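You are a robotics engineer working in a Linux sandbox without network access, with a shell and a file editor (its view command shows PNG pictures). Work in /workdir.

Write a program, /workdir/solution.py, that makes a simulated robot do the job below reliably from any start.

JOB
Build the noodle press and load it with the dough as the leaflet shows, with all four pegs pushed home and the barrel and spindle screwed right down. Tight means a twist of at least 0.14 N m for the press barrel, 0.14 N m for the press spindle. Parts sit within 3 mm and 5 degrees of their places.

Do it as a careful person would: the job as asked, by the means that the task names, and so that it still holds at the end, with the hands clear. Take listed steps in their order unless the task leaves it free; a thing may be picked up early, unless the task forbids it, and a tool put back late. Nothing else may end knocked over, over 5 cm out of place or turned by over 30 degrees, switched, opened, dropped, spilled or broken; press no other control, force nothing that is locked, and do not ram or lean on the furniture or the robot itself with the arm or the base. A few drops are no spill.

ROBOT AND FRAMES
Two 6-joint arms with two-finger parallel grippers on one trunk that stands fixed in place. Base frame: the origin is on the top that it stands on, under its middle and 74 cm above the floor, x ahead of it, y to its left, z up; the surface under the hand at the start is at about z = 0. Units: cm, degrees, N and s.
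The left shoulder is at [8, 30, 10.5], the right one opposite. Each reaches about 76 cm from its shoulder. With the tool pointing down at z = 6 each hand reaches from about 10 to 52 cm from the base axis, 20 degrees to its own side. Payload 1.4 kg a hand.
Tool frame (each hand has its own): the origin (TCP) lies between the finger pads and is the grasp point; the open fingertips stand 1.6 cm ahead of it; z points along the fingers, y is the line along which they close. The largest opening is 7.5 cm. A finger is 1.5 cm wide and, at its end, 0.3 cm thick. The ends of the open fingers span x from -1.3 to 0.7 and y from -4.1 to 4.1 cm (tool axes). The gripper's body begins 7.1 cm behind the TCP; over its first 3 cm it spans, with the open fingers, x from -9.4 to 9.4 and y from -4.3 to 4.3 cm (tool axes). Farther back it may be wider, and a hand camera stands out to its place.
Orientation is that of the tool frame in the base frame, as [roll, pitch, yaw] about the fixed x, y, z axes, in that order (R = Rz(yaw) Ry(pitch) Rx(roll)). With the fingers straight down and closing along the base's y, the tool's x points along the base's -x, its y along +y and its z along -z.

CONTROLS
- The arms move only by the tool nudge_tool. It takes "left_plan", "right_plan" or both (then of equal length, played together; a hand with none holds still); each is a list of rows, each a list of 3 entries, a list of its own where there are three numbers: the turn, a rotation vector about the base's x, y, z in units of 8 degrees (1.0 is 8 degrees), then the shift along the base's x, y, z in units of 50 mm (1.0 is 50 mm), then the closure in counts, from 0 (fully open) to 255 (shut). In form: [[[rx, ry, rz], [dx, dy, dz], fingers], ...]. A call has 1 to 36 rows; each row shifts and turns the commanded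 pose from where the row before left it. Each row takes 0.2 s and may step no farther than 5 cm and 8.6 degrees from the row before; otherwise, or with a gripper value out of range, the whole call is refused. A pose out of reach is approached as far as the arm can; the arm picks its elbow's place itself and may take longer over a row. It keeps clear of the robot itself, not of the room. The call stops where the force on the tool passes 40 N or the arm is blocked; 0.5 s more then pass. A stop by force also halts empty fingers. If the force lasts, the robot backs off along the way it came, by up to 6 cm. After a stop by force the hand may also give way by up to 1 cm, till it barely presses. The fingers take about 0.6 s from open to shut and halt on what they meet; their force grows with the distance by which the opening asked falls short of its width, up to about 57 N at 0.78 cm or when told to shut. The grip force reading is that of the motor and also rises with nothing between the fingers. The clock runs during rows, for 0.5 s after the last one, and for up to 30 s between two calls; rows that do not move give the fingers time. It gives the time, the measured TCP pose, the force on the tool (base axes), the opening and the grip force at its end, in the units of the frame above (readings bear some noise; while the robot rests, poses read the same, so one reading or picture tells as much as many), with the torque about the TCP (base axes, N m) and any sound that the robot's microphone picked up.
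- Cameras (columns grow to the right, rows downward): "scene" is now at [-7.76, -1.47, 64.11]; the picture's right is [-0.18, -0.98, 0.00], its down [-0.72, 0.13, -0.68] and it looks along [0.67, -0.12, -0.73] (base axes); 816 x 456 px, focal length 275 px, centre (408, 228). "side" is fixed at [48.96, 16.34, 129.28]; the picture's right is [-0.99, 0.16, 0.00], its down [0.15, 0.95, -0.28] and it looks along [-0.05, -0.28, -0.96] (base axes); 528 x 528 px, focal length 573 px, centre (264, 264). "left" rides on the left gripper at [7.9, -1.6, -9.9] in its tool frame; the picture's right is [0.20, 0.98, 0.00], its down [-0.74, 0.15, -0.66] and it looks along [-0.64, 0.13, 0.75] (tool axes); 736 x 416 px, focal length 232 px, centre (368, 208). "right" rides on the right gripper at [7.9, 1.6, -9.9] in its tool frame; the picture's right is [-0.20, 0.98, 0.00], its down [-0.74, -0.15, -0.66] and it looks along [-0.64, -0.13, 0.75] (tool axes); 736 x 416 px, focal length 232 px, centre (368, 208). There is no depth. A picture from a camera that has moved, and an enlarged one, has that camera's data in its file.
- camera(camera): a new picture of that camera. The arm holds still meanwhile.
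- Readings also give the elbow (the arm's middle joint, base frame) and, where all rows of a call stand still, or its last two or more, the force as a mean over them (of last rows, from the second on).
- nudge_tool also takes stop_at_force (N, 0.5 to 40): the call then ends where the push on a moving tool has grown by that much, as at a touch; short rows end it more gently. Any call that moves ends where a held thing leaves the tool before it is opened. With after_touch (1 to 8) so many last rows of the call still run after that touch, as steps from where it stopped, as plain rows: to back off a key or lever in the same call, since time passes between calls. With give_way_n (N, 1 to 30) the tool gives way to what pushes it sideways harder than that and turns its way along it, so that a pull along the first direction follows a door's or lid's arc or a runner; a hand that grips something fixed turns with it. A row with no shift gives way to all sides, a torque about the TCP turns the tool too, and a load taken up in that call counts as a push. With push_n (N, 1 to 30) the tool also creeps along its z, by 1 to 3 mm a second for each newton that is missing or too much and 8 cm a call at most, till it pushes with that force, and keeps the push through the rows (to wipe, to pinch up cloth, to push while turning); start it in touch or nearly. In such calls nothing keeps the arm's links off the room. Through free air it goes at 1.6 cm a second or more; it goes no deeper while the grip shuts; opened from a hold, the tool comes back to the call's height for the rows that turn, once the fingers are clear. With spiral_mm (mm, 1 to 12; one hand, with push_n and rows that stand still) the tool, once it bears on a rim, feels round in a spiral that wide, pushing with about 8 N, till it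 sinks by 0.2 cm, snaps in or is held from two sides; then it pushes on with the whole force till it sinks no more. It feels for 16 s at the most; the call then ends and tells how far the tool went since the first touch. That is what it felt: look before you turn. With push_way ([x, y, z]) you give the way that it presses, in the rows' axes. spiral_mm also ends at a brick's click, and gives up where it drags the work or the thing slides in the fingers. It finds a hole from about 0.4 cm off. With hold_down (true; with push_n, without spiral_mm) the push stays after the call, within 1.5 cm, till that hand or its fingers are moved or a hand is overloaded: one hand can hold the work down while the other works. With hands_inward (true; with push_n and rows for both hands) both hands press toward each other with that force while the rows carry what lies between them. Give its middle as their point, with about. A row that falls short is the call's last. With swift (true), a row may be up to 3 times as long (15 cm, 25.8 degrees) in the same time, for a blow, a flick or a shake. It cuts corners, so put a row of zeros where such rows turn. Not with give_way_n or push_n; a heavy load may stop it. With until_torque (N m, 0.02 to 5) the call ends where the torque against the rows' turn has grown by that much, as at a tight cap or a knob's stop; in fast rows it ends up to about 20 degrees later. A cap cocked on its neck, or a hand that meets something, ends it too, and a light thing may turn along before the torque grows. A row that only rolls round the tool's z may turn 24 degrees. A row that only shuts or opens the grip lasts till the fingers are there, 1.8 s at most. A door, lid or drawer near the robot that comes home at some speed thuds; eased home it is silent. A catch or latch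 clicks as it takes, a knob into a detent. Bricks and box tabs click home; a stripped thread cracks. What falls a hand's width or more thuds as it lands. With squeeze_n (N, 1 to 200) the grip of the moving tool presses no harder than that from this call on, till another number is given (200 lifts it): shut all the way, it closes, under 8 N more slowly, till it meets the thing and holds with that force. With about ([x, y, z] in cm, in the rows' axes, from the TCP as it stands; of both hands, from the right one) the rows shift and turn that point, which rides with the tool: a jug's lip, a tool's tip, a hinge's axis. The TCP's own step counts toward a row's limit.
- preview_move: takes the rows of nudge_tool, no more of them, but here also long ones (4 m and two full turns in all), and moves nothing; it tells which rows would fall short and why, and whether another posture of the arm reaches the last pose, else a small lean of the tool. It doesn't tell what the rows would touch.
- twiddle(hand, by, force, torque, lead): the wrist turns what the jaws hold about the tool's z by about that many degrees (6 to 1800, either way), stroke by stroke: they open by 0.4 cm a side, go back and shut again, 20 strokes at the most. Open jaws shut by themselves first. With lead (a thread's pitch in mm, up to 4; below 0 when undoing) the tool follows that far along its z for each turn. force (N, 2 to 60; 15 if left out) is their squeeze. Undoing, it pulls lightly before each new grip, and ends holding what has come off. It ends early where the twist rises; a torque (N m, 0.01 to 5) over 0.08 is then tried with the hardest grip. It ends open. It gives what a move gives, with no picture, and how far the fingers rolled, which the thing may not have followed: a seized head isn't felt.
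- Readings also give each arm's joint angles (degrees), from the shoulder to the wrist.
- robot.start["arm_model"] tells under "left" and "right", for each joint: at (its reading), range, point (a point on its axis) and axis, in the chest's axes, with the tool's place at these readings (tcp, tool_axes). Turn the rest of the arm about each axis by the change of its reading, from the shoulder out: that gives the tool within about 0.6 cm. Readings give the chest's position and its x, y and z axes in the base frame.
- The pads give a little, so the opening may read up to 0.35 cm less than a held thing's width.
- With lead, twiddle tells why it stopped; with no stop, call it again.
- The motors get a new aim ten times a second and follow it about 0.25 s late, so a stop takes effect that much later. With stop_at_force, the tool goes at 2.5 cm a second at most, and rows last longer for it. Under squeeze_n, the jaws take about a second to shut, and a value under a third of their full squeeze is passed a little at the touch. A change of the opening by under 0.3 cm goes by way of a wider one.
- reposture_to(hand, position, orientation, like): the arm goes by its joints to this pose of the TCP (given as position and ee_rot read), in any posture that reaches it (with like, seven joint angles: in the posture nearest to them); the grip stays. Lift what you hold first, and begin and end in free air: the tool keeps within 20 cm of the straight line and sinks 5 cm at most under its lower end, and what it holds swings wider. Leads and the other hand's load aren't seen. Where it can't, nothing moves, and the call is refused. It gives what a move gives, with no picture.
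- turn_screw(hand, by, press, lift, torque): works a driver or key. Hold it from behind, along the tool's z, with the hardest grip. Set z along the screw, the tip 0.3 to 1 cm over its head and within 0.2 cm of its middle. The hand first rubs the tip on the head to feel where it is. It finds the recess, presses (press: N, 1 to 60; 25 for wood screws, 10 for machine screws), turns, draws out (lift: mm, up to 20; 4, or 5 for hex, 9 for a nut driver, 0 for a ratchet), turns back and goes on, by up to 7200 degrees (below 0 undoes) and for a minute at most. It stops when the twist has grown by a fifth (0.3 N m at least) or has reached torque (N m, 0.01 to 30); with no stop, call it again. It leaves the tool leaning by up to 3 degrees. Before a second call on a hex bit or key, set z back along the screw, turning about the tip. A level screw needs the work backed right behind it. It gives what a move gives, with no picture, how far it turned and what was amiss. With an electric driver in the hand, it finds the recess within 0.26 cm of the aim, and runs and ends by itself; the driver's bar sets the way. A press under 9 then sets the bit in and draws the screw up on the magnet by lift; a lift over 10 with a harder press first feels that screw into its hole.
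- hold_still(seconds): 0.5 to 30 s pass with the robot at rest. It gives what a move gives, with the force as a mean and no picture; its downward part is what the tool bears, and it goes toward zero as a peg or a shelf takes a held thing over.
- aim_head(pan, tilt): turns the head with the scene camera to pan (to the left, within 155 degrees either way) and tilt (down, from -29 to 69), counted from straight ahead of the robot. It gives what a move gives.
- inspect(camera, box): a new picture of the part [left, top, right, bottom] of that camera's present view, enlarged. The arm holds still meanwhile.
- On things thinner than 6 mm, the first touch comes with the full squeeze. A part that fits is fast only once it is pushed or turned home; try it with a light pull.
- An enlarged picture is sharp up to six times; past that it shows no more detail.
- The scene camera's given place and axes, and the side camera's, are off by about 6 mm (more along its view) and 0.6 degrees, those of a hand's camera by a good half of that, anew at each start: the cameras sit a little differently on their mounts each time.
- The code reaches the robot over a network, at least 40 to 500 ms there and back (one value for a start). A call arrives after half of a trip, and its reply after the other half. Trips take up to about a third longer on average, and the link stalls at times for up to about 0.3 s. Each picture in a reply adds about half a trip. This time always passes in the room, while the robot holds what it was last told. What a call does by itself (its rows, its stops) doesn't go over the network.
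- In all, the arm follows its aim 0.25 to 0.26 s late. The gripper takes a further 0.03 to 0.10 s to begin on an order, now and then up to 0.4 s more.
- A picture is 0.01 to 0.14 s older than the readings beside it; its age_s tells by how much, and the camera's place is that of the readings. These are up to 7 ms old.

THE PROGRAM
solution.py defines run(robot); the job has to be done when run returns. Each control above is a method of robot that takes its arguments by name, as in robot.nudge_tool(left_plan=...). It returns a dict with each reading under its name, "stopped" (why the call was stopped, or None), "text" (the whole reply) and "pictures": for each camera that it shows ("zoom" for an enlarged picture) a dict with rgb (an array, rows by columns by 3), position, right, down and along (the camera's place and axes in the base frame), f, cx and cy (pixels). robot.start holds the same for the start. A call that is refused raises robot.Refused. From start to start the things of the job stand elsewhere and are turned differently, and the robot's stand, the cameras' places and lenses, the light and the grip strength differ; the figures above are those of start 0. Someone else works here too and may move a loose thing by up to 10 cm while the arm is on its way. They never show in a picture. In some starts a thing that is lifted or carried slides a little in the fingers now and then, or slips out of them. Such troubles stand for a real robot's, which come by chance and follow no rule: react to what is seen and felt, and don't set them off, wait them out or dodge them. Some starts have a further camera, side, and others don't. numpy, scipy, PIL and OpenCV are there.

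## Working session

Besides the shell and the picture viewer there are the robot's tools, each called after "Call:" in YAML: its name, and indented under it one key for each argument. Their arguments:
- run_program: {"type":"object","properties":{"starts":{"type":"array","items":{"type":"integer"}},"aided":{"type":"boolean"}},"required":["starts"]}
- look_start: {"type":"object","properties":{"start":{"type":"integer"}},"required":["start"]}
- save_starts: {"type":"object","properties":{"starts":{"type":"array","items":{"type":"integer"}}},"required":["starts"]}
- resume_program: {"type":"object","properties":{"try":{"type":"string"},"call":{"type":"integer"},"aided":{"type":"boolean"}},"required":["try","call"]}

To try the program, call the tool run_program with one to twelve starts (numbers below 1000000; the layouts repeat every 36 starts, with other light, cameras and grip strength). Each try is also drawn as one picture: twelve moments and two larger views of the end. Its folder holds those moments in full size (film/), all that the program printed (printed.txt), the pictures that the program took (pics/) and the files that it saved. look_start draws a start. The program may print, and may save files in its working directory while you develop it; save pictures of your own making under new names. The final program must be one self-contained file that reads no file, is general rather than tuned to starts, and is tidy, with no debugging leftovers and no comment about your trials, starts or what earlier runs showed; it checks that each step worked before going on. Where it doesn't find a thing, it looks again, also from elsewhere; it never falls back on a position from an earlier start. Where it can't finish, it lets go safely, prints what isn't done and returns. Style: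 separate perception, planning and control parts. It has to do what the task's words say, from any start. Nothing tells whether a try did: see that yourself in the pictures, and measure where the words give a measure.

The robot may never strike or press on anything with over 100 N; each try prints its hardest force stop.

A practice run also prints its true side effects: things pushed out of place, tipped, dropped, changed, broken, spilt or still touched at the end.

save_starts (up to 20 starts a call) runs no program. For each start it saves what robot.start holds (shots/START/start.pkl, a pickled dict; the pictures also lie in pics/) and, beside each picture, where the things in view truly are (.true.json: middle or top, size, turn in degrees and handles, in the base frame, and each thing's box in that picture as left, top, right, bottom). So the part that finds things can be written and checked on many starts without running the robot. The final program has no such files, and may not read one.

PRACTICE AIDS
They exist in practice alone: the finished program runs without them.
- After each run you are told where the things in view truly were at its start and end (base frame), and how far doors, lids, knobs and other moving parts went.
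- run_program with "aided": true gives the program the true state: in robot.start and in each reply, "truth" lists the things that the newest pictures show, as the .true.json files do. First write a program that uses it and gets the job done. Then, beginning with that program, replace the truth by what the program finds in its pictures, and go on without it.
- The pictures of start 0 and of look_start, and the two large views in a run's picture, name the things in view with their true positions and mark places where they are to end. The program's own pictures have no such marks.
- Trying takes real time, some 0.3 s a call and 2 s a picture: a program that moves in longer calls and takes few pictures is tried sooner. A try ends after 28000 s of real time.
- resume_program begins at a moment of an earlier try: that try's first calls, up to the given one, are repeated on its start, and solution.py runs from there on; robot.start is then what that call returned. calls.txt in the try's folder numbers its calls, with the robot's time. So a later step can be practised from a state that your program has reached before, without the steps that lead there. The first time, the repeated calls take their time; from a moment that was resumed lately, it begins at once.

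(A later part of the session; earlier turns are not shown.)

```bash
cd /workdir; cat src/70_skills.py; cat src/28_world.py | sed -n 60,149p; ls runs/058_start64 | head -30
```

```text
# ======================================================================
# Control: taking, carrying and setting down
# ======================================================================

class Hands:
    """The skills that move parts about the table."""

    def __init__(self, robot):
        self.robot, self.world = robot, World()
        self.arms = [Arm(robot, 'left'), Arm(robot, 'right')]
        self.eyes = Eyes(robot, self.world, self.arms)
        self.planner = Planner(self.world, self.arms)

    def fold_arms(self):
        """Draws both arms in and up, out of the scene camera's way, before anything is known of the table."""
        for arm in self.arms:
            heading = arm.q[0]
            arm.set_opening(OPEN)
            for posture in ([heading, -18, 85, 80, 90, 0], np.r_[heading, FOLDED], Planner.PARK):
                arm.follow(np.array([posture]))

    def travel(self, arm, goal, opening=None):
        """Goes to a posture by a free way; the other arm makes room first."""
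        for other in self.arms:
            if other is not arm:
                self.park(other)
        self.go(arm, goal, opening)

    def room(self, arm):
        other = self.other(arm)
        return Room(arm.model, self.world.bodies() + [(arm_shape(other.model, other.q), ORIGIN)])

    def go(self, arm, goal, opening=None):
        way = self.room(arm).route(arm.aim, goal, max(arm.opening, opening or 0), arm.load_points())
        if opening:
            arm.set_opening(opening)
        arm.follow(way[1:], 0.7 if arm.held else 1.0)

    def other(self, arm):
        return self.arms[1 - self.arms.index(arm)]

    @staticmethod
    def is_parked(arm):
        return np.abs(arm.aim - Planner.PARK).max() < 2

    def park(self, arm):
        if not self.is_parked(arm):
            self.go(arm, Planner.PARK)

    def calibrate(self, arm):
        """Lets the hand camera see the table from several postures, to learn the arm's errors."""
        tray = self.world.one(FRAME_TRAY if arm.side == 'left' else FITTINGS_TRAY)
        base = self.world.one(BASE) or tray
        good = 0
        for target, variant in ((tray, 0), (tray, 1), (base, 2), (base, 1), (tray, 2), (base, 0), (tray, 3)):
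            for posture in self.planner.viewpoints(arm, target.centre, variant)[:1]:
                self.travel(arm, posture, OPEN)
                if not arm.fingers_seen:
                    arm.fingers_seen = self.eyes.calibrate_fingers(arm)
                good += self.eyes.look(arm)
            if good == 4:
                return
        if good < 2:
            raise Stuck('the %s hand camera does not show the things on the table' % arm.side)

    def calibrate_arms(self):
        for arm in self.arms:
            self.calibrate(arm)

    def search(self, spots, blind):
        """Searches with the hands' cameras while parts are missing, first where the scene camera is blind."""
        worth = np.where(blind, 1.0, 0.06)
        options = self.world.missing() and [(arm, q, self.eyes.near_sight(arm, q, spots))
                                            for arm in self.arms for q in self.planner.lookouts(arm)]
        for _ in range(16):
            if not self.world.missing() or not options:
                return
            gains = [worth @ shown * (0.7 if self.is_parked(arm) else 1.0) for arm, _, shown in options]
            arm, q, shown = options.pop(int(np.argmax(gains)))
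            worth[shown] *= 0.15
            try:
                self.travel(arm, q, OPEN)
            except Stuck:
                continue
            self.eyes.search_near(arm)

    def examine(self, part):
        """Looks at a part from as near as a hand's camera safely gets."""
        corners = apply(part.T, part.shape.vertices())
        top = np.r_[part.centre[:2], corners[:, 2].max() + 0.5]
        options = [(length(arm.model.tool(q)[:3, 3] - top), arm, q) for arm in self.arms
                   for q in self.planner.lookouts(arm) if self.eyes.near_sight(arm, q, top[None])[0]]
        if options:
            _, arm, q = min(options, key=lambda option: option[0])
            self.travel(arm, q, OPEN)
            if not self.eyes.look(arm, part, corners):
                raise Mishap('the %s is not where it seemed to be' % part.kind.name, part)

    def back_out(self, arm):
        arm.slide(self.room(arm).way_out(arm.tool, arm.opening, arm.load_points()), free=not arm.held)

    def clear_hands(self):
        """Gets both hands empty and out of the way."""
        for arm in self.arms:
            if not self.is_parked(arm):
                self.planner.shunned.append(arm.tool)
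                self.back_out(arm)
            if arm.held:
                self.unload(arm)
        for arm in self.arms:
            self.park(arm)

    def unload(self, arm):
        """Sets the held part down. If it isn't in the hand as it seems to be, it is set down by feel."""
        for _ in range(3):
            try:
                return self.put_down(arm, self.planner.spot_for(arm))
            except (Mishap, Stuck) as trouble:
                if not arm.held:
                    raise
                if str(trouble) == HELD_BACK:
                    break
        room = self.room(arm)
        for tool in shift(np.outer(np.arange(0, 30, 1.5), -UP)) @ arm.tool:
            if arm.lag() > 0.8 or np.isinf(room.cost(tool[None], opening_for(arm.grip.width))[0]):
                break
            arm.slide(tool, 0.3, False)
        arm.aim = arm.q
        self.release(arm, arm.tool, FINGER_GAP)
        self.back_out(arm)

    def approach(self, arm, part, hold):
        """Brings the open hand before a part and looks at it; gives the hold as it is now."""
        opening = opening_for(hold.grip.width)
        self.travel(arm, arm.model.solve(hold.back), opening)
        for _ in range(3):
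            before = part.T
            if not self.eyes.look(arm, part, apply(part.T, part.shape.vertices()) if part.kind.bulk < 12 else None):
                raise Mishap('the %s is not where it was' % part.kind.name, part)
            motion = part.T @ inverse(before)
            hold = hold._replace(tool=motion @ hold.tool, back=motion @ hold.back, part=motion @ hold.part)
            move, turn = distance_between(arm.tool, hold.back)
            if move > 1.5 or turn > 12 or tilt_of(motion) > 7:
                raise Mishap('the %s is not as it was' % part.kind.name)
            if move < 0.6 and turn < 4:
                break
            arm.slide(hold.back)
        return hold

    def pick(self, arm, part, hold):
        kind, hold = part.kind, self.approach(arm, part, hold)
        way_in = step_between(hold.tool, hold.back)
        arm.settle(moved(hold.tool, way_in * 0.4), 0.15, 2)
        arm.slide(moved(hold.tool, way_in * 0.03), 0.2)
        if arm.off(hold.tool) > 0.25:
            arm.slide(moved(hold.tool, way_in * 0.03), 0.2)
        if kind is BASE:      # its ring is so low that the fingertips have to rest on the board
            arm.slide(shift(-0.4 * UP) @ hold.tool, 0.1, False)
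        arm.shut(kind.squeeze, hold.grip.width - kind.give - 0.1 if kind.give else 0.0)
        if not -max(0.55, kind.give) < arm.opening - hold.grip.width < (0.14 if tilt_of(hold.part) < 4 else 0.35):
            gripped = arm.opening
            arm.open(opening_for(max(gripped, hold.grip.width)))
            arm.slide(hold.back)
            suspect = part if gripped < 0.4 else None
            raise Mishap('the fingers shut to %.1f cm on the %s' % (gripped, kind.name), suspect)
        planned = inverse(hold.grip.pose)
        off = step_between(planned, inverse(arm.tool) @ hold.part) * [0, 1, 0, 1, 0, 1]
        self.world.things.remove(part)
        part.T, arm.grip = moved(planned, off), hold.grip
        arm.carry(part)
        for offset in way_up(kind, hold.part, self.world.bodies()):
            arm.slide(shift(offset) @ hold.tool, 0.15 if kind is BASE else 0.3)

    def put_down(self, arm, T):
        """Sets the held part on the table at T."""
        part = arm.held
        for _ in range(3):
            grip = arm.grip
            hold, = self.planner.on_table(arm, part, T, [grip])
            if np.isinf(hold.cost):
                raise Mishap('the %s cannot be set down there' % part.kind.name)
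            self.travel(arm, arm.model.solve(shift(lift_for(part.kind) * UP) @ hold.tool))
            self.eyes.look(arm)
            if arm.grip is grip:
                break
        tool = hold.part @ inverse(part.T)
        arm.settle(shift(0.8 * UP) @ tool, 0.3, 2)
        arm.slide(shift(-0.12 * UP) @ tool, 0.15, False)
        self.release(arm, tool @ inverse(hold.tool) @ hold.back, FINGER_GAP)
        part.T = hold.part
        if part.kind.falls_to(part.T)[1] < 5:
            part.T = shift(-self.world.height_of(part) * UP) @ part.T
            self.world.things.append(part)
        else:
            self.eyes.search_near(arm)

    @staticmethod
    def release(arm, back, gap):
        """Lets the surface take the held part's weight, opens, and backs off."""
        arm.carry(None)
        arm.follow(arm.aim[None], 0.2, False)
        arm.open(opening_for(arm.grip.width, gap))
        arm.slide(back)

    def make(self, move):
        self.pick(move.arm, move.part, move.take)
        if move.put is not None:
            self.put_down(move.arm, move.put)
        self.seated = {}      # for each seat that is taken, its part's pose in the base's frame
        self.doubts = []      # small things that weren't there when a hand came for them

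    def all(self, *kinds):
        return [thing for thing in self.things if thing.kind in kinds]

    def one(self, kind):
        return next(iter(self.all(kind)), None)

    def is_press(self, thing):
        return thing.kind is BASE and bool(self.seated)

    def set_seat(self, seat, T):
        """Makes a part one with the base, at this pose in its frame; None takes it off again."""
        self.seated[seat] = T
        self.seated = {seat: T for seat, T in self.seated.items() if T is not None}
        self.one(BASE).shape = self.press_shape()

    def press_shape(self, without=()):
        shape = BASE.shape
        for seat, T in self.seated.items():
            if seat not in without:
                shape = shape.joined(seat.kind.shape, T)
        return shape

    def new_thing(self, kind, T):
        thing = Thing(kind, T)
        if kind is BASE:
            thing.shape = self.press_shape()
        return thing

    def distrust(self, thing):
        self.things.remove(thing)
        if thing.kind.bulk < 12:
            self.doubts.append(thing)

    def doubts_about(self, thing):
        """How often a hand has come in vain for such a thing at this place."""
        return sum(other.kind is thing.kind and length(other.centre - thing.centre) < 1.5 for other in self.doubts)

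    def missing(self):
        """How many parts of each kind are neither surely on the table nor in the press."""
        known = [thing.kind for thing in self.things if not self.doubts_about(thing)]
        known += [seat.kind for seat in self.seated]
        return {kind: count - known.count(kind) for kind, count in KIT.items() if count > known.count(kind)}

    def trays(self):
        return self.all(FRAME_TRAY, FITTINGS_TRAY)

    def rack_posts(self):
        for tray, post in itertools.product(self.all(FRAME_TRAY), self.all(POST)):
            post.T = racked(post.T, tray.T)

    def ledges(self):
        """The boards of the press that a part may fall on: the pose of each top face, and half its width."""
        boards = [(BASE_TOP, 5.5)] + [{BED: (BED_TOP, 2.8), BEAM: (BEAM_TOP, 2.1)}[seat.kind]
                                      for seat in self.seated if seat.kind in (BED, BEAM)]
        return [(base.T @ shift(0, 0, z), half) for base in filter(self.is_press, self.things) for z, half in boards]

    def over_table(self, points, margin):
        """Which points lie over the table top, at least so far from its edges."""
        over = np.ones(np.shape(points)[:-1], bool)
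        for tray in self.all(FITTINGS_TRAY):
            local = apply(inverse(tray.T), points)[..., :2]
            over &= np.all((local > TABLE_TOP[0] + margin) & (local < TABLE_TOP[1] - margin), -1)
        return over

    def floor_at(self, points, inset=0.0):
        """The height of the surface under points; the trays count as smaller by inset."""
        floor = np.zeros(np.shape(points)[:-1])
        for tray in self.trays():
            local = np.abs(apply(inverse(tray.T), points)) + inset
            floor = np.where((local[..., 0] < 12.8) & (local[..., 1] < 16.8), TRAY_FLOOR, floor)
        return floor

    def height_of(self, thing):
        corners = apply(thing.T, thing.shape.vertices())
        return np.min(corners[:, 2] - self.floor_at(corners, 0.8))

    def set_on_floor(self, thing, way):
        """Slides a part along a way till it just touches the floor, if it has toppled there or seems sunk in it."""
        height = self.height_of(thing)
        if thing.kind in KIT and height < (-0.3 if thing.upright() else 1.5):
            thing.T = shift(-height * way / way[2]) @ thing.T

    def bodies(self, without=()):
        """Shape and pose of all that stands in an arm's way, without some things or the parts in some seats."""
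        bodies = [(self.press_shape(without) if thing.kind is BASE else thing.shape, thing.T)
                  for thing in self.things if thing not in without]
        return bodies + [(LEAFLET, tray.T) for tray in self.all(FITTINGS_TRAY)] + [(FIXTURES, ORIGIN)]
calls.txt
film
film.png
k0020.jpg
k0022.jpg
k0024.jpg
k0026.jpg
k0030.jpg
k0032.jpg
k0034.jpg
k0036.jpg
k0039.jpg
k0052.jpg
k0054.jpg
k0061.jpg
k0070.jpg
k0072.jpg
k0079.jpg
k0087.jpg
k0090.jpg
k0098.jpg
k0101.jpg
k0112.jpg
k0115.jpg
k0124.jpg
k0127.jpg
k0141.jpg
k0145.jpg
k0152.jpg
k0161.jpg
```

```bash
cd /workdir; awk '/STATE t11/{f=1} f' runs/058_start64/log.txt | cut -c1-260 | head -40; grep -n "peg" runs/058_start64/log.txt | head -12 | cut -c1-250; cat runs/058_start64/printed.txt | tail -5; ls runs/057_start28 | grep -v "^k" ; cat runs/057_start28/printed.txt
```

```text
#479 t982 STATE t11 real 1180 rss 363
#479 t982    route 3 cpu 0.1
#480 t987    mv r free (25.82 -22.83 16.79 y-90.1 t169.8) miss [0.09 0.03 -0.10 | 0.3 0.1 -0.1] F [-0.6, 0.0, -0.8] M [-0.02, -0.07, -0.03] op 7.50 
#482 t987   LOOK k0482 right True q mera=0.78 sure=0.83 tool [-0.08 -0.03 0.08 | -0.1 -0.1 0.1] peg[-0.18 0.08 -0.04 | -0.0 0.1 -0.2]  cpu 0.2
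#482 t987 MISHAP Stuck no arm can take the peg and bring it to its place move_to_seat < take_for < fit_part < do_step < insist
#483 t990    mv r free (25.83 -22.91 16.93 y-90.1 t169.8) miss [0.09 -0.05 0.06 | 0.1 -0.0 -0.1] F [0.3, 0.6, -0.8] M [0.01, 0.02, 0.02] op 7.50 
#484 t995    mv r free (26.38 -43.43 36.37 y154.3 t124.9) miss [-0.14 -0.09 0.26 | -0.3 -0.3 -0.3] F [0.3, 0.0, -1.0] M [0.0, 0.03, 0.05] op 7.50 
#494 t995   REVIEW missing [] cpu 0.3
#494 t995   FOUND [] cpu 0.0
#495 t1006    mv r free (25.65 -22.88 16.84 y-89.9 t170.1) miss [-0.08 -0.01 -0.06 | -0.1 0.2 0.1] F [-0.1, 0.5, 0.2] M [-0.05, -0.01, -0.01] op 7.50 
#497 t1006   LOOK k0497 right True q mera=0.77 sure=0.84 tool [-0.03 -0.10 0.05 | -0.1 -0.1 -0.1] peg[-0.02 -0.02 -0.04 | -0.0 0.0 0.1]  cpu 0.2
#497 t1006 MISHAP Stuck no arm can take the peg and bring it to its place move_to_seat < take_for < fit_part < do_step < insist
#498 t1008    mv r free (25.50 -22.96 16.68 y-90.0 t170.3) miss [-0.13 0.01 -0.20 | -0.2 0.3 0.0] F [0.3, -0.8, 0.2] M [-0.01, 0.0, -0.01] op 7.50 
#499 t1014    mv r free (26.48 -43.34 36.14 y154.3 t125.2) miss [-0.03 0.01 0.02 | -0.2 -0.0 -0.2] F [0.1, 0.7, -0.1] M [-0.02, 0.04, -0.01] op 7.50 
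#509 t1014   REVIEW missing [] cpu 0.2
#509 t1014   FOUND [] cpu 0.0
#510 t1024    mv r free (25.58 -22.96 16.77 y-90.1 t170.3) miss [-0.15 -0.09 -0.14 | -0.3 0.2 -0.0] F [0.4, 0.3, 0.3] M [-0.03, -0.06, 0.01] op 7.50 
#512 t1024   LOOK k0512 right True q mera=0.77 sure=0.84 tool [-0.05 -0.09 0.04 | -0.1 -0.1 -0.1] peg[-0.01 0.05 -0.03 | -0.0 0.0 -0.1]  cpu 0.2
#512 t1024 MISHAP Stuck no arm can take the peg and bring it to its place move_to_seat < take_for < fit_part < do_step < insist
#513 t1027    mv r free (25.46 -23.11 16.80 y-90.1 t170.5) miss [-0.07 -0.07 -0.01 | -0.1 0.1 0.0] F [0.0, 0.2, 0.4] M [0.0, -0.01, 0.03] op 7.50 
#514 t1032    mv r free (26.47 -43.29 36.24 y154.5 t125.0) miss [-0.02 0.05 0.12 | -0.3 -0.2 -0.1] F [-0.2, 0.9, 0.2] M [0.03, 0.02, 0.01] op 7.50 
#524 t1032   REVIEW missing [] cpu 0.2
#524 t1032   FOUND [] cpu 0.0
#525 t1043    mv r free (25.79 -23.01 16.84 y-90.0 t170.2) miss [0.05 -0.14 -0.06 | -0.2 0.1 0.1] F [-0.1, -1.0, 0.6] M [-0.02, 0.02, 0.0] op 7.50 
#527 t1043   LOOK k0527 right True q mera=0.78 sure=0.85 tool [-0.04 -0.09 0.03 | -0.0 0.0 -0.1] peg[-0.00 0.02 -0.02 | 0.0 0.0 -0.0]  cpu 0.2
#527 t1043 MISHAP Stuck no arm can take the peg and bring it to its place move_to_seat < take_for < fit_part < do_step < insist
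#528 t1045    mv r free (25.80 -23.23 16.83 y-90.1 t170.5) miss [0.05 -0.14 -0.04 | -0.2 0.1 -0.0] F [0.2, -0.3, -0.2] M [0.03, -0.04, 0.0] op 7.50 
#529 t1050    mv r free (26.42 -43.47 36.05 y154.1 t125.4) miss [-0.07 -0.13 -0.07 | -0.0 0.1 -0.3] F [0.8, 1.1, 0.3] M [-0.01, 0.0, 0.05] op 7.50 
#539 t1050   REVIEW missing [] cpu 0.2
#539 t1050   FOUND [] cpu 0.0
#540 t1061    mv r free (25.61 -22.85 16.79 y-90.0 t170.1) miss [-0.13 0.02 -0.11 | -0.1 0.4 0.1] F [0.1, -0.7, 0.4] M [-0.05, -0.02, -0.03] op 7.50 
#542 t1061   LOOK k0542 right True q mera=0.78 sure=0.84 tool [-0.06 -0.09 0.02 | 0.0 -0.1 -0.1] peg[-0.02 -0.01 -0.02 | 0.0 0.0 -0.0]  cpu 0.2
#542 t1061 MISHAP Stuck no arm can take the peg and bring it to its place move_to_seat < take_for < fit_part < do_step < insist
#543 t1064    mv r free (25.55 -22.93 16.80 y-89.9 t170.1) miss [-0.00 0.01 -0.01 | -0.0 -0.0 0.1] F [0.1, 0.4, 0.5] M [-0.01, 0.01, 0.0] op 7.50 
#544 t1069    mv r free (26.50 -43.29 36.20 y154.6 t125.4) miss [0.03 0.06 0.08 | -0.2 0.2 -0.1] F [0.7, -0.7, -0.8] M [0.0, -0.01, 0.02] op 7.50 
#554 t1069   REVIEW missing [] cpu 0.2
#554 t1069   FOUND [] cpu 0.0
#555 t1079    mv r free (25.77 -22.87 16.93 y-89.9 t170.0) miss [0.03 0.00 0.03 | -0.0 -0.1 0.1] F [0.9, -0.6, 0.4] M [-0.02, 0.0, -0.01] op 7.50 
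#557 t1079   LOOK k0557 right True q mera=0.78 sure=0.83 tool [-0.06 -0.08 0.02 | -0.1 -0.1 -0.1] peg[-0.01 -0.00 -0.02 | 0.0 0.0 -0.0]  cpu 0.2
#557 t1079 MISHAP Stuck no arm can take the peg and bring it to its place move_to_seat < take_for < fit_part < do_step < insist
145:#141 t290  PLAN right peg (23.64 -26.23 0.49 y71.0 t0.0) cost 4.3 grip 5 w1.6 tool tilt 47 head 71 put None cpu 0.1
150:#145 t300   LOOK k0145 right True q mera=0.80 sure=0.84 tool [-0.06 -0.23 -0.16 | -0.7 0.1 0.0] peg[-0.04 -0.09 0.03 | -0.1 -0.0 -0.1]  cpu 0.3
161:#155 t319  PUSHED first lower peg True dist 1.77
165:#161 t325   CHECK k0161 first lower peg q mera=0.74 sure=0.65 sure=0.79 [-0.04 -0.14 0.04 | -0.8 0.3 -1.2] (-9.81 -0.14 10.54 y-1.2 t0.9) True
178:#172 t350  PLAN left peg (27.42 -17.54 0.50 y-89.7 t0.0) cost 3.0 grip 5 w1.6 tool tilt 47 head -90 put None cpu 0.1
183:#176 t362   LOOK k0176 left True q mera=0.73 sure=0.84 tool [-0.01 0.09 0.00 | 0.1 -0.3 0.2] peg[-0.00 -0.07 -0.03 | 0.1 0.0 -0.1]  cpu 0.2
197:#189 t393  PUSHED second lower peg True dist 1.84
201:#195 t399   CHECK k0195 second lower peg q mera=0.73 sure=0.65 sure=0.79 [0.26 -0.11 0.04 | -0.4 0.1 2.0] (10.10 -0.11 10.54 y-178.0 t0.5) True
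436:#433 t890  PLAN right peg (11.73 -10.07 0.00 y23.8 t0.0) cost 3.6 grip 1 w1.6 tool tilt 0 head 24 put (30.50 -35.00 0.00 y20.0 t0.0) cpu 2.3
441:#437 t902   LOOK k0437 right True q mera=0.82 sure=0.85 tool [0.06 -0.09 -0.08 | -0.0 0.1 -0.1] peg[0.04 0.06 -0.02 | -0.1 -0.0 -0.2]  cpu 0.2
453:#448 t924  PLAN right peg (30.50 -35.00 0.00 y20.0 t0.0) cost 1.1 grip 12 w1.6 tool tilt 47 head -70 put None cpu 0.1
456:#451 t929   LOOK k0451 right True q mera=0.83 sure=0.86 tool [-0.00 0.01 -0.04 | -0.0 -0.0 -0.0] peg[0.08 -0.11 0.00 | 0.0 -0.0 1.1]  cpu 0.1
t
    raise Stuck(str(trouble))
<run_path>.Stuck: no arm can take the peg and bring it to its place

calls.txt
film
film.png
pics
printed.txt
solution.py
Taking stock: the bowl is not as it was.
Taking stock: stopped in row 14 (left hand): the held thing left the tool; the commanded pose is now the measured one.
Taking stock: the fingers shut to 2.9 cm on the dough.
Taking stock: the fingers shut to 0.0 cm on the peg.
Taking stock: the peg is not where it was.
Taking stock: the arm fell short of a pose.
Taking stock: the arm fell short of a pose.
The press is built and loaded.
```

```bash
cd /workdir; cat src/40_eyes.py
```

```text
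# ======================================================================
# Perception: looking with the robot's cameras
# ======================================================================

def camera_pose(picture):
    T = shift(picture['position'])
    T[:3, :3] = Rotation.from_matrix(np.c_[picture['right'], picture['down'], picture['along']]).as_matrix()
    return T


def stitch(wide, tiles, zoom):
    """One large picture from a wide one and enlarged parts of it."""
    size = tuple(np.round(np.array(wide['rgb'].shape[1::-1]) * zoom).astype(int))
    rgb = cv2.resize(wide['rgb'], size, interpolation=cv2.INTER_CUBIC)
    cx, cy, f = wide['cx'] * zoom, wide['cy'] * zoom, wide['f'] * zoom
    for tile in tiles:
        k = tile['f'] / f
        M = np.array([[k, 0, tile['cx'] - 0.5 - k * (cx - 0.5)], [0, k, tile['cy'] - 0.5 - k * (cy - 0.5)]])
        cv2.warpAffine(tile['rgb'], M, size, rgb, cv2.INTER_LINEAR | cv2.WARP_INVERSE_MAP, cv2.BORDER_TRANSPARENT)
    return {'rgb': rgb, 'f': f, 'cx': cx, 'cy': cy}


def held_spread(part, swing, slide):
    """The doubt about a part that may swing and slide between the pads; a post's flat sides keep it from turning."""
    turn = 0.3 if part.kind is POST else 0.8
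    return spread((turn, swing, turn), (slide, 0.05 + slide / 16, slide))


class Eyes:
    """Keeps the world and the arms' models up to date with what the cameras show."""
    SEEN, HELD = 0.45, 0.3      # how well a view has to bear out a thing on the table, and one in the hand
    NEAR = 30.0      # a hand's camera finds things up to so far away

    def __init__(self, robot, world, arms):
        self.robot, self.world, self.arms = robot, world, arms
        self.scene = None      # the scene camera; the head stays where it is, so its pose is learnt once
        self.lenses = {camera: View(picture, None) for camera, picture in robot.start['pictures'].items()}

    def picture(self, camera):
        return self.robot.camera(camera=camera)['pictures'][camera]

    def enlarged(self, camera, view, low, high):
        """An enlarged picture that takes in these corners (pixels) of a camera's view."""
        size = view.size * np.clip(np.max((high - low) / view.size), 0.17, 1.0)
        corner = np.clip((low + high - size) / 2, 0, view.size - size)
        box = [int(round(value)) for value in np.r_[corner, corner + size]]
        return self.robot.inspect(camera=camera, box=box)['pictures']['zoom']

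    def arm_covers(self, without=None):
        covers = [(arm_shape(arm.model, arm.q), ORIGIN, 0.4) for arm in self.arms if arm is not without]
        return covers + [(ARM_FEET, ORIGIN, 0.3)]

    def survey(self, area=TABLE):
        """A sharp view of an area of the table by the scene camera."""
        wide = self.picture('scene')
        self.scene = self.scene or Estimate(camera_pose(wide))
        view = self.lenses['scene'] = View(wide, self.scene)
        pixels = view.project(np.r_[grid(*area, 2.0), [(52, np.clip(y, *area[:, 1]), 26) for y in (0, 60)]])
        low, high = np.clip([pixels.min(0), pixels.max(0)], 0, view.size)
        zoom = 8 / 3
        tile = view.size / zoom
        xs, ys = (np.linspace(a, max(a, b - t), int(np.ceil((b - a) / t))) for a, b, t in zip(low, high, tile))
        tiles = [self.enlarged('scene', view, np.array(corner), corner + tile) for corner in itertools.product(xs, ys)]
        return View(stitch(wide, tiles, zoom), self.scene, self.arm_covers())

    @staticmethod
    def sights(view, estimates):
        """A sight for each thing whose middle is in view; estimates maps things to their poses."""
        pairs = [(thing.shape, estimate) for thing, estimate in estimates.items()]
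        sights = {}
        for thing, estimate in estimates.items():
            points = apply(estimate.T, thing.shape.vertices())
            if np.any(view.inside(view.project(points), -150) & (view.local(points)[:, 2] > 3)):
                sights[thing] = Sight(view, thing.shape, estimate, [pair for pair in pairs if pair[1] is not estimate])
        return sights

    def map_table(self):
        """Finds trays and parts afresh, and settles the scene camera's pose by all of them together."""
        self.scene, self.world.things = None, []
        view = self.survey()
        finder = Finder(view, self.world)
        finder.find_trays()
        finder.find(KIT)
        for thing in self.world.things:
            thing.cov = resting_spread(self.world, thing, 2, 8)
        self.scene.cov = spread(0.3, 0.3)
        fit(list(self.sights(view, {thing: thing for thing in self.world.things}).values()))
        for estimate in self.world.things + [self.scene]:
            estimate.cov = None
        self.world.rack_posts()
        return self.blind_spots(finder)

    def review_table(self):
        """Looks the table over anew; gives the spots on it that the scene camera doesn't show."""
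        finder = Finder(self.survey(), self.world)
        finder.review()
        finder.find(self.world.missing())
        self.world.rack_posts()
        return self.blind_spots(finder)

    def blind_spots(self, finder):
        spots = grid(*TABLE, 2.5) + UP
        spots = spots[self.world.over_table(spots, 1.5) & (Obstacles(self.world.bodies()).gap(spots[:, None]) > 0.5)]
        return spots, ~finder.shows(spots)

    def search_near(self, arm):
        """Looks for the missing parts with a hand's camera."""
        views = self.hand_views(arm)
        self.place_camera(arm, views)
        eye = views[0].eye[:2]
        area = np.clip([eye - self.NEAR, eye + self.NEAR], *TABLE)
        Finder(views[0], self.world).find(self.world.missing(), area)

    def near_sight(self, arm, q, spots):
        """Which spots a hand's camera would show from close by, with the arm in a posture."""
        camera = Estimate(arm.model.tool(q) @ arm.model.mount)
        covers = [(shape, T, 0.0) for shape, T in self.world.bodies()] + [(hand_shape(OPEN), arm.model.tool(q), 0.5)]
        view = self.lenses[arm.side].seen_from(camera, covers)
        view.riders = []
        shown = (view.inside(view.project(spots), 30) & (view.local(spots)[:, 2] > 3)
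                 & (np.linalg.norm(spots[:, :2] - view.eye[:2], axis=1) < self.NEAR - 3))
        shown[shown] = ~view.covered(spots[shown])
        return shown

    def calibrate_fingers(self, arm):
        """Learns how the hand camera sits from its picture of the open fingers."""
        mount = Estimate(arm.model.mount, spread(0.3, 0.3))
        sight = Sight(View(self.picture(arm.side), mount), finger_outline(), Estimate(ORIGIN))
        align([sight], mount)
        quality, = fit([sight], (0.3, 0.15, 0.1), {mount: arm.model.mount})
        if quality > self.SEEN:
            arm.model.mount = mount.T
        return quality > self.SEEN

    def hand_views(self, arm, focus=None):
        """The hand camera's view, and an enlarged one of the points of focus."""
        camera, back = arm.model.camera(arm.q), inverse(arm.model.mount)
        riders = [(hand_shape(arm.opening), back, 0.12)]
        views = [View(self.picture(arm.side), camera, self.arm_covers(arm), riders)]
        self.lenses[arm.side] = views[0]
        if focus is not None:
            pixels = views[0].project(focus)
            picture = self.enlarged(arm.side, views[0], pixels.min(0) - 25, pixels.max(0) + 25)
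            views.append(View(picture, camera, views[0].covers, riders))
        return views

    def measure_held(self, arm, views):
        """Corrects where the held part sits in the hand; gives how well the views show it."""
        held, to_tool = arm.held, inverse(arm.tool)
        covers = [(thing.shape, to_tool @ thing.T, 0.1) for thing in self.world.things]
        shape = held.shape
        if held.kind.give:
            shape = shape.squashed(arm.taken[1, :3], min(1.0, (arm.opening + 0.08) / arm.grip.width))
        sights = [Sight(view.seen_from(Estimate(arm.model.mount), covers), shape, held) for view in views]
        doubts = [held_spread(held, 0.4, 0.15), held_spread(held, 0.4, 0.8), spread((3, 12, 5), (0.7, 0.15, 0.7))]
        held.T = arm.taken
        good = 0.72 if held.kind is DOUGH else 0.62      # the dough's plain outline half fits many poses
        quality = locate(sights, held, doubts, (0.35, 0.18, 0.09), good)
        if quality < good + 0.12:
            quality = self.find_slid(arm, sights, quality)
        if quality < self.HELD:
            held.T = arm.taken
        if np.any(np.greater(distance_between(arm.taken, held.T), (0.45, 2))):
            arm.taken = held.T
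        if np.any(np.greater(distance_between(inverse(arm.grip.pose), held.T), (0.8, 7))):
            arm.grip = arm.grip._replace(pose=inverse(held.T))
        for view in views:
            view.riders.append((held.shape, inverse(arm.model.mount) @ held.T, 0.1))
        return quality

    def find_slid(self, arm, sights, quality):
        """Tries the poses to which the held part may have slid and swung, and keeps one that fits clearly better."""
        held, down = arm.held, -arm.tool[2, :3] * (1, 0, 1)
        qualities, poses = [quality], [held.T]
        for slide, swing in [(0, 0), *itertools.product((0.5, 1.0, 1.5, 2.0), (-7, 0, 7))]:
            held.T = shift(slide * down) @ rot_y(swing) @ arm.taken
            held.cov = held_spread(held, 2, 0.3) if slide else held_spread(held, 0.4, 0.15)
            qualities.append(fit(sights, (0.35, 0.18, 0.09))[-1] - (0.07 if slide else 0.01))
            poses.append(held.T)
        best = np.argmax(qualities)
        if held.kind.bulk > 20 and distance_between(arm.taken, poses[best])[1] > 2:
            best = np.argmax(np.add(qualities, self.rate_from_head(arm, poses)))
        held.T, held.cov = poses[best], None
        return qualities[best]

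    def rate_from_head(self, arm, poses):
        """How well the scene camera, which sees a long part from end to end, bears out these poses in the hand."""
        shape, others = arm.held.shape, [(thing.shape, thing) for thing in self.world.things]
        view = self.head_view(apply(arm.tool @ arm.taken, shape.vertices()))
        view.camera.cov = None
        sights = [Sight(view, shape, Estimate(arm.tool @ T, spread(0.4, 0.35)), others) for T in poses]
        for sight in sights:
            align([sight], sight.pose, 400)
        return [fit([sight])[0] for sight in sights]

    def place_camera(self, arm, views, loose=()):
        """Fits the hand camera to the known things, and teaches the arm's model; loose things don't count."""
        camera = views[0].camera
        start, doubt = camera.T, camera.cov
        for press in filter(self.world.is_press, self.world.things):
            press.T = level(shift(-press.T[2, 3] * UP) @ press.T)
        best = None
        for wide in (False, True):
            estimates = {thing: Estimate(thing.T, resting_spread(self.world, thing, 0.2, 0.7))
                         for thing in self.world.things}
            for thing in loose:
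                if thing and (wide or not self.world.is_press(thing)):
                    estimates[thing].cov = resting_spread(self.world, thing, 1.0, 8)
            by_view = [self.sights(view, estimates) for view in views]
            camera.T, camera.cov = start, 4 * doubt
            if wide:
                align(list(by_view[0].values()), camera)
            camera.cov = doubt
            sights = [sight for sights in by_view for sight in sights.values()]
            fit(sights, (0.5, 0.25, 0.1), {camera: start})
            weight = sum(sight.weights.sum() for sight in sights)
            quality = sum(sight.weights @ sight.support for sight in sights) / (weight + 10)
            if best is None or quality > best[0]:
                best = quality, camera.T, camera.cov, estimates, by_view
            if quality > 0.62:
                break
        quality, camera.T, camera.cov, estimates, by_view = best
        if quality > 0.35:
            arm.model.learn(arm.q, camera)
        else:
            camera.T = start
        camera.cov = None
        return quality, estimates

    def measure(self, thing, views, doubts):
        """Corrects a thing's pose if the views show it; gives how well they do."""
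        estimate = Estimate(thing.T)
        others = [(other.shape, other) for other in self.world.things if other is not thing]
        sights = [Sight(view, thing.shape, estimate, others) for view in views]
        quality = locate(sights, estimate, doubts, (0.4, 0.2, 0.09), 0.66)
        if thing.kind is SPINDLE:
            quality = find_bar(sights, estimate, 0.55)
        if quality > self.SEEN:
            thing.T = estimate.T
            self.world.set_on_floor(thing, views[0].eye - thing.centre)
        return quality

    def identify(self, thing, views, least):
        """Tries all the ways in which a part may lie about here; gives how well the best of them fits."""
        finder, best = Finder(views[0], self.world, SHADED_COLOURS), (least, thing.T)
        area = thing.centre[:2] + np.multiply([[-1], [1]], max(2.5, thing.kind.bulk / 6))
        self.world.things.remove(thing)
        for rest in thing.kind.rests:
            odds = 0.05 if rest is ORIGIN and not thing.upright() else -0.08
            for T in finder.guesses(thing.kind, rest, area)[:max(2, int(thing.kind.bulk / 4))]:
                trial = Thing(thing.kind, T)
                if finder.rate(trial, self.world.things) > self.SEEN and not finder.clashes(trial):
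                    quality = self.measure(trial, views, [resting_spread(self.world, trial, 0.4, 8)] * 2) + odds
                    best = max(best, (quality, trial.T), key=lambda pair: pair[0])
        self.world.things.append(thing)
        quality, thing.T = best
        return quality

    def look(self, arm, thing=None, focus=None):
        """Looks with a hand's camera; tells whether it shows the held part, and the thing if one is given."""
        views = self.hand_views(arm, focus)
        if arm.held and self.measure_held(arm, views) < self.HELD:
            return False
        edge_on = thing and thing.kind is POST and thing.upright()
        quality, estimates = self.place_camera(arm, views, [] if edge_on else [thing])
        if not thing:
            return bool(arm.held) or quality > self.SEEN
        before, thing.T = thing.T, estimates[thing].T
        if edge_on:
            for tray in self.world.all(FRAME_TRAY):
                thing.T = racked(thing.T, estimates[tray].T)
            doubts = [edge_on_spread(thing.T, move) for move in (0.25, 0.8)]
        else:
            near = (0.2, 0.8) if self.world.is_press(thing) else (0.4, 3)
            doubts = [resting_spread(self.world, thing, *size) for size in (near, (0.8, min(15, 80 / thing.kind.bulk)))]
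        quality = self.measure(thing, views, doubts)
        if not thing.upright() or (thing.kind.bulk < 12 and quality < 0.68):
            quality = self.identify(thing, views, quality)
        if quality <= self.SEEN:
            thing.T = before
        return quality > self.SEEN

    def head_view(self, focus):
        """An enlarged view of some points by the scene camera, whose pose may be corrected by what it shows."""
        wide = self.lenses['scene']
        pixels = wide.project(focus)
        picture = self.enlarged('scene', wide, pixels.min(0) - 15, pixels.max(0) + 15)
        return View(picture, Estimate(self.scene.T, spread(0.2, 0.3)), self.arm_covers())

    def look_from_head(self, arm, focus):
        """Measures the held part against the press with the scene camera; tells whether it shows both."""
        if self.measure_held(arm, self.hand_views(arm)) < self.HELD:
            return False
        press, view = self.world.one(BASE), self.head_view(focus)
        head, hand = view.camera, arm.model.camera(arm.q)
        load = Shape().joined(arm.held.shape, inverse(arm.model.mount) @ arm.held.T)
        sights = [Sight(view, press.shape, press, [(load, hand)]), Sight(view, load, hand, [(press.shape, press)])]
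        expected = {head: head.T, hand: hand.T}
        align(sights[:1], head, 400)
        align(sights[1:], hand, 400)
        seen = min(fit(sights, (0.4, 0.2, 0.1), expected)) > self.SEEN
        if seen:
            arm.model.learn(arm.q, hand)
        return seen

    def look_at_seat(self, arm, seat, place, doubts):
        """Measures a part that is expected at a place in the base's frame; gives its pose there, or None."""
        press, taken = self.world.one(BASE), self.world.seated.get(seat)
        corners = apply(press.T @ place, seat.kind.shape.vertices())
        views = self.hand_views(arm, corners if seat.kind.bulk < 12 else None)
        self.world.set_seat(seat, place)
        self.place_camera(arm, views, [press])
        self.measure(press, views, [spread((0.15, 0.15, 0.8), (0.2, 0.2, 0.06)),
                                    spread((0.2, 0.2, 2), (0.5, 0.5, 0.1))])
        self.world.set_seat(seat, None)
        part = Thing(seat.kind, press.T @ place)
        quality = self.measure(part, views, doubts)
        found = inverse(press.T) @ part.T
        if taken is None or not seat.holds(found):
            past_press = Sight(views[0], None, None, [(press.shape, press)])
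            quality *= Finder(views[0], self.world).looks_like(part, past_press)
        self.world.set_seat(seat, taken)
        return found if quality > self.SEEN and seat.distance(found) > -0.45 else None

    def find_dough(self):
        """Where the scene camera shows the dough in the base's frame: down in the barrel, on its rim, or nowhere."""
        press = self.world.one(BASE)
        view = self.head_view(apply(press.T, press.shape.vertices()))
        sights = [Sight(view, press.shape, press)]
        align(sights, view.camera, 400)
        fit(sights)
        view.camera.cov = None
        eye, colours = apply(inverse(press.T), view.eye), Colours(view, SHADED_COLOURS)
        mouth = grid((-2, -2), (2, 2), 0.2) + BARREL_TOP * UP
        mouth = mouth[np.hypot(*mouth[:, :2].T) < 1.9]
        beyond = np.hypot(*(mouth + (mouth - eye) * (BARREL_TOP - PLUNGER_Z) / (eye[2] - BARREL_TOP))[:, :2].T)
        white = colours.match('white', apply(press.T, mouth)[None])[0]
        if white[beyond > 2.6].mean() > 0.3:      # these lines of sight should end on the barrel's wall
            perched = Estimate(press.T @ shift(0, 0, BARREL_TOP))
            doubts = [spread((3, 3, 0.01), (move, move, 0.15)) for move in (0.3, 0.9)]
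            locate([Sight(view, DOUGH.shape, perched)], perched, doubts, (0.35, 0.18, 0.09))
            return inverse(press.T) @ perched.T
        return shift(0, 0, DOUGH_Z) if white[beyond < 1.3].mean() > 0.5 else None
```

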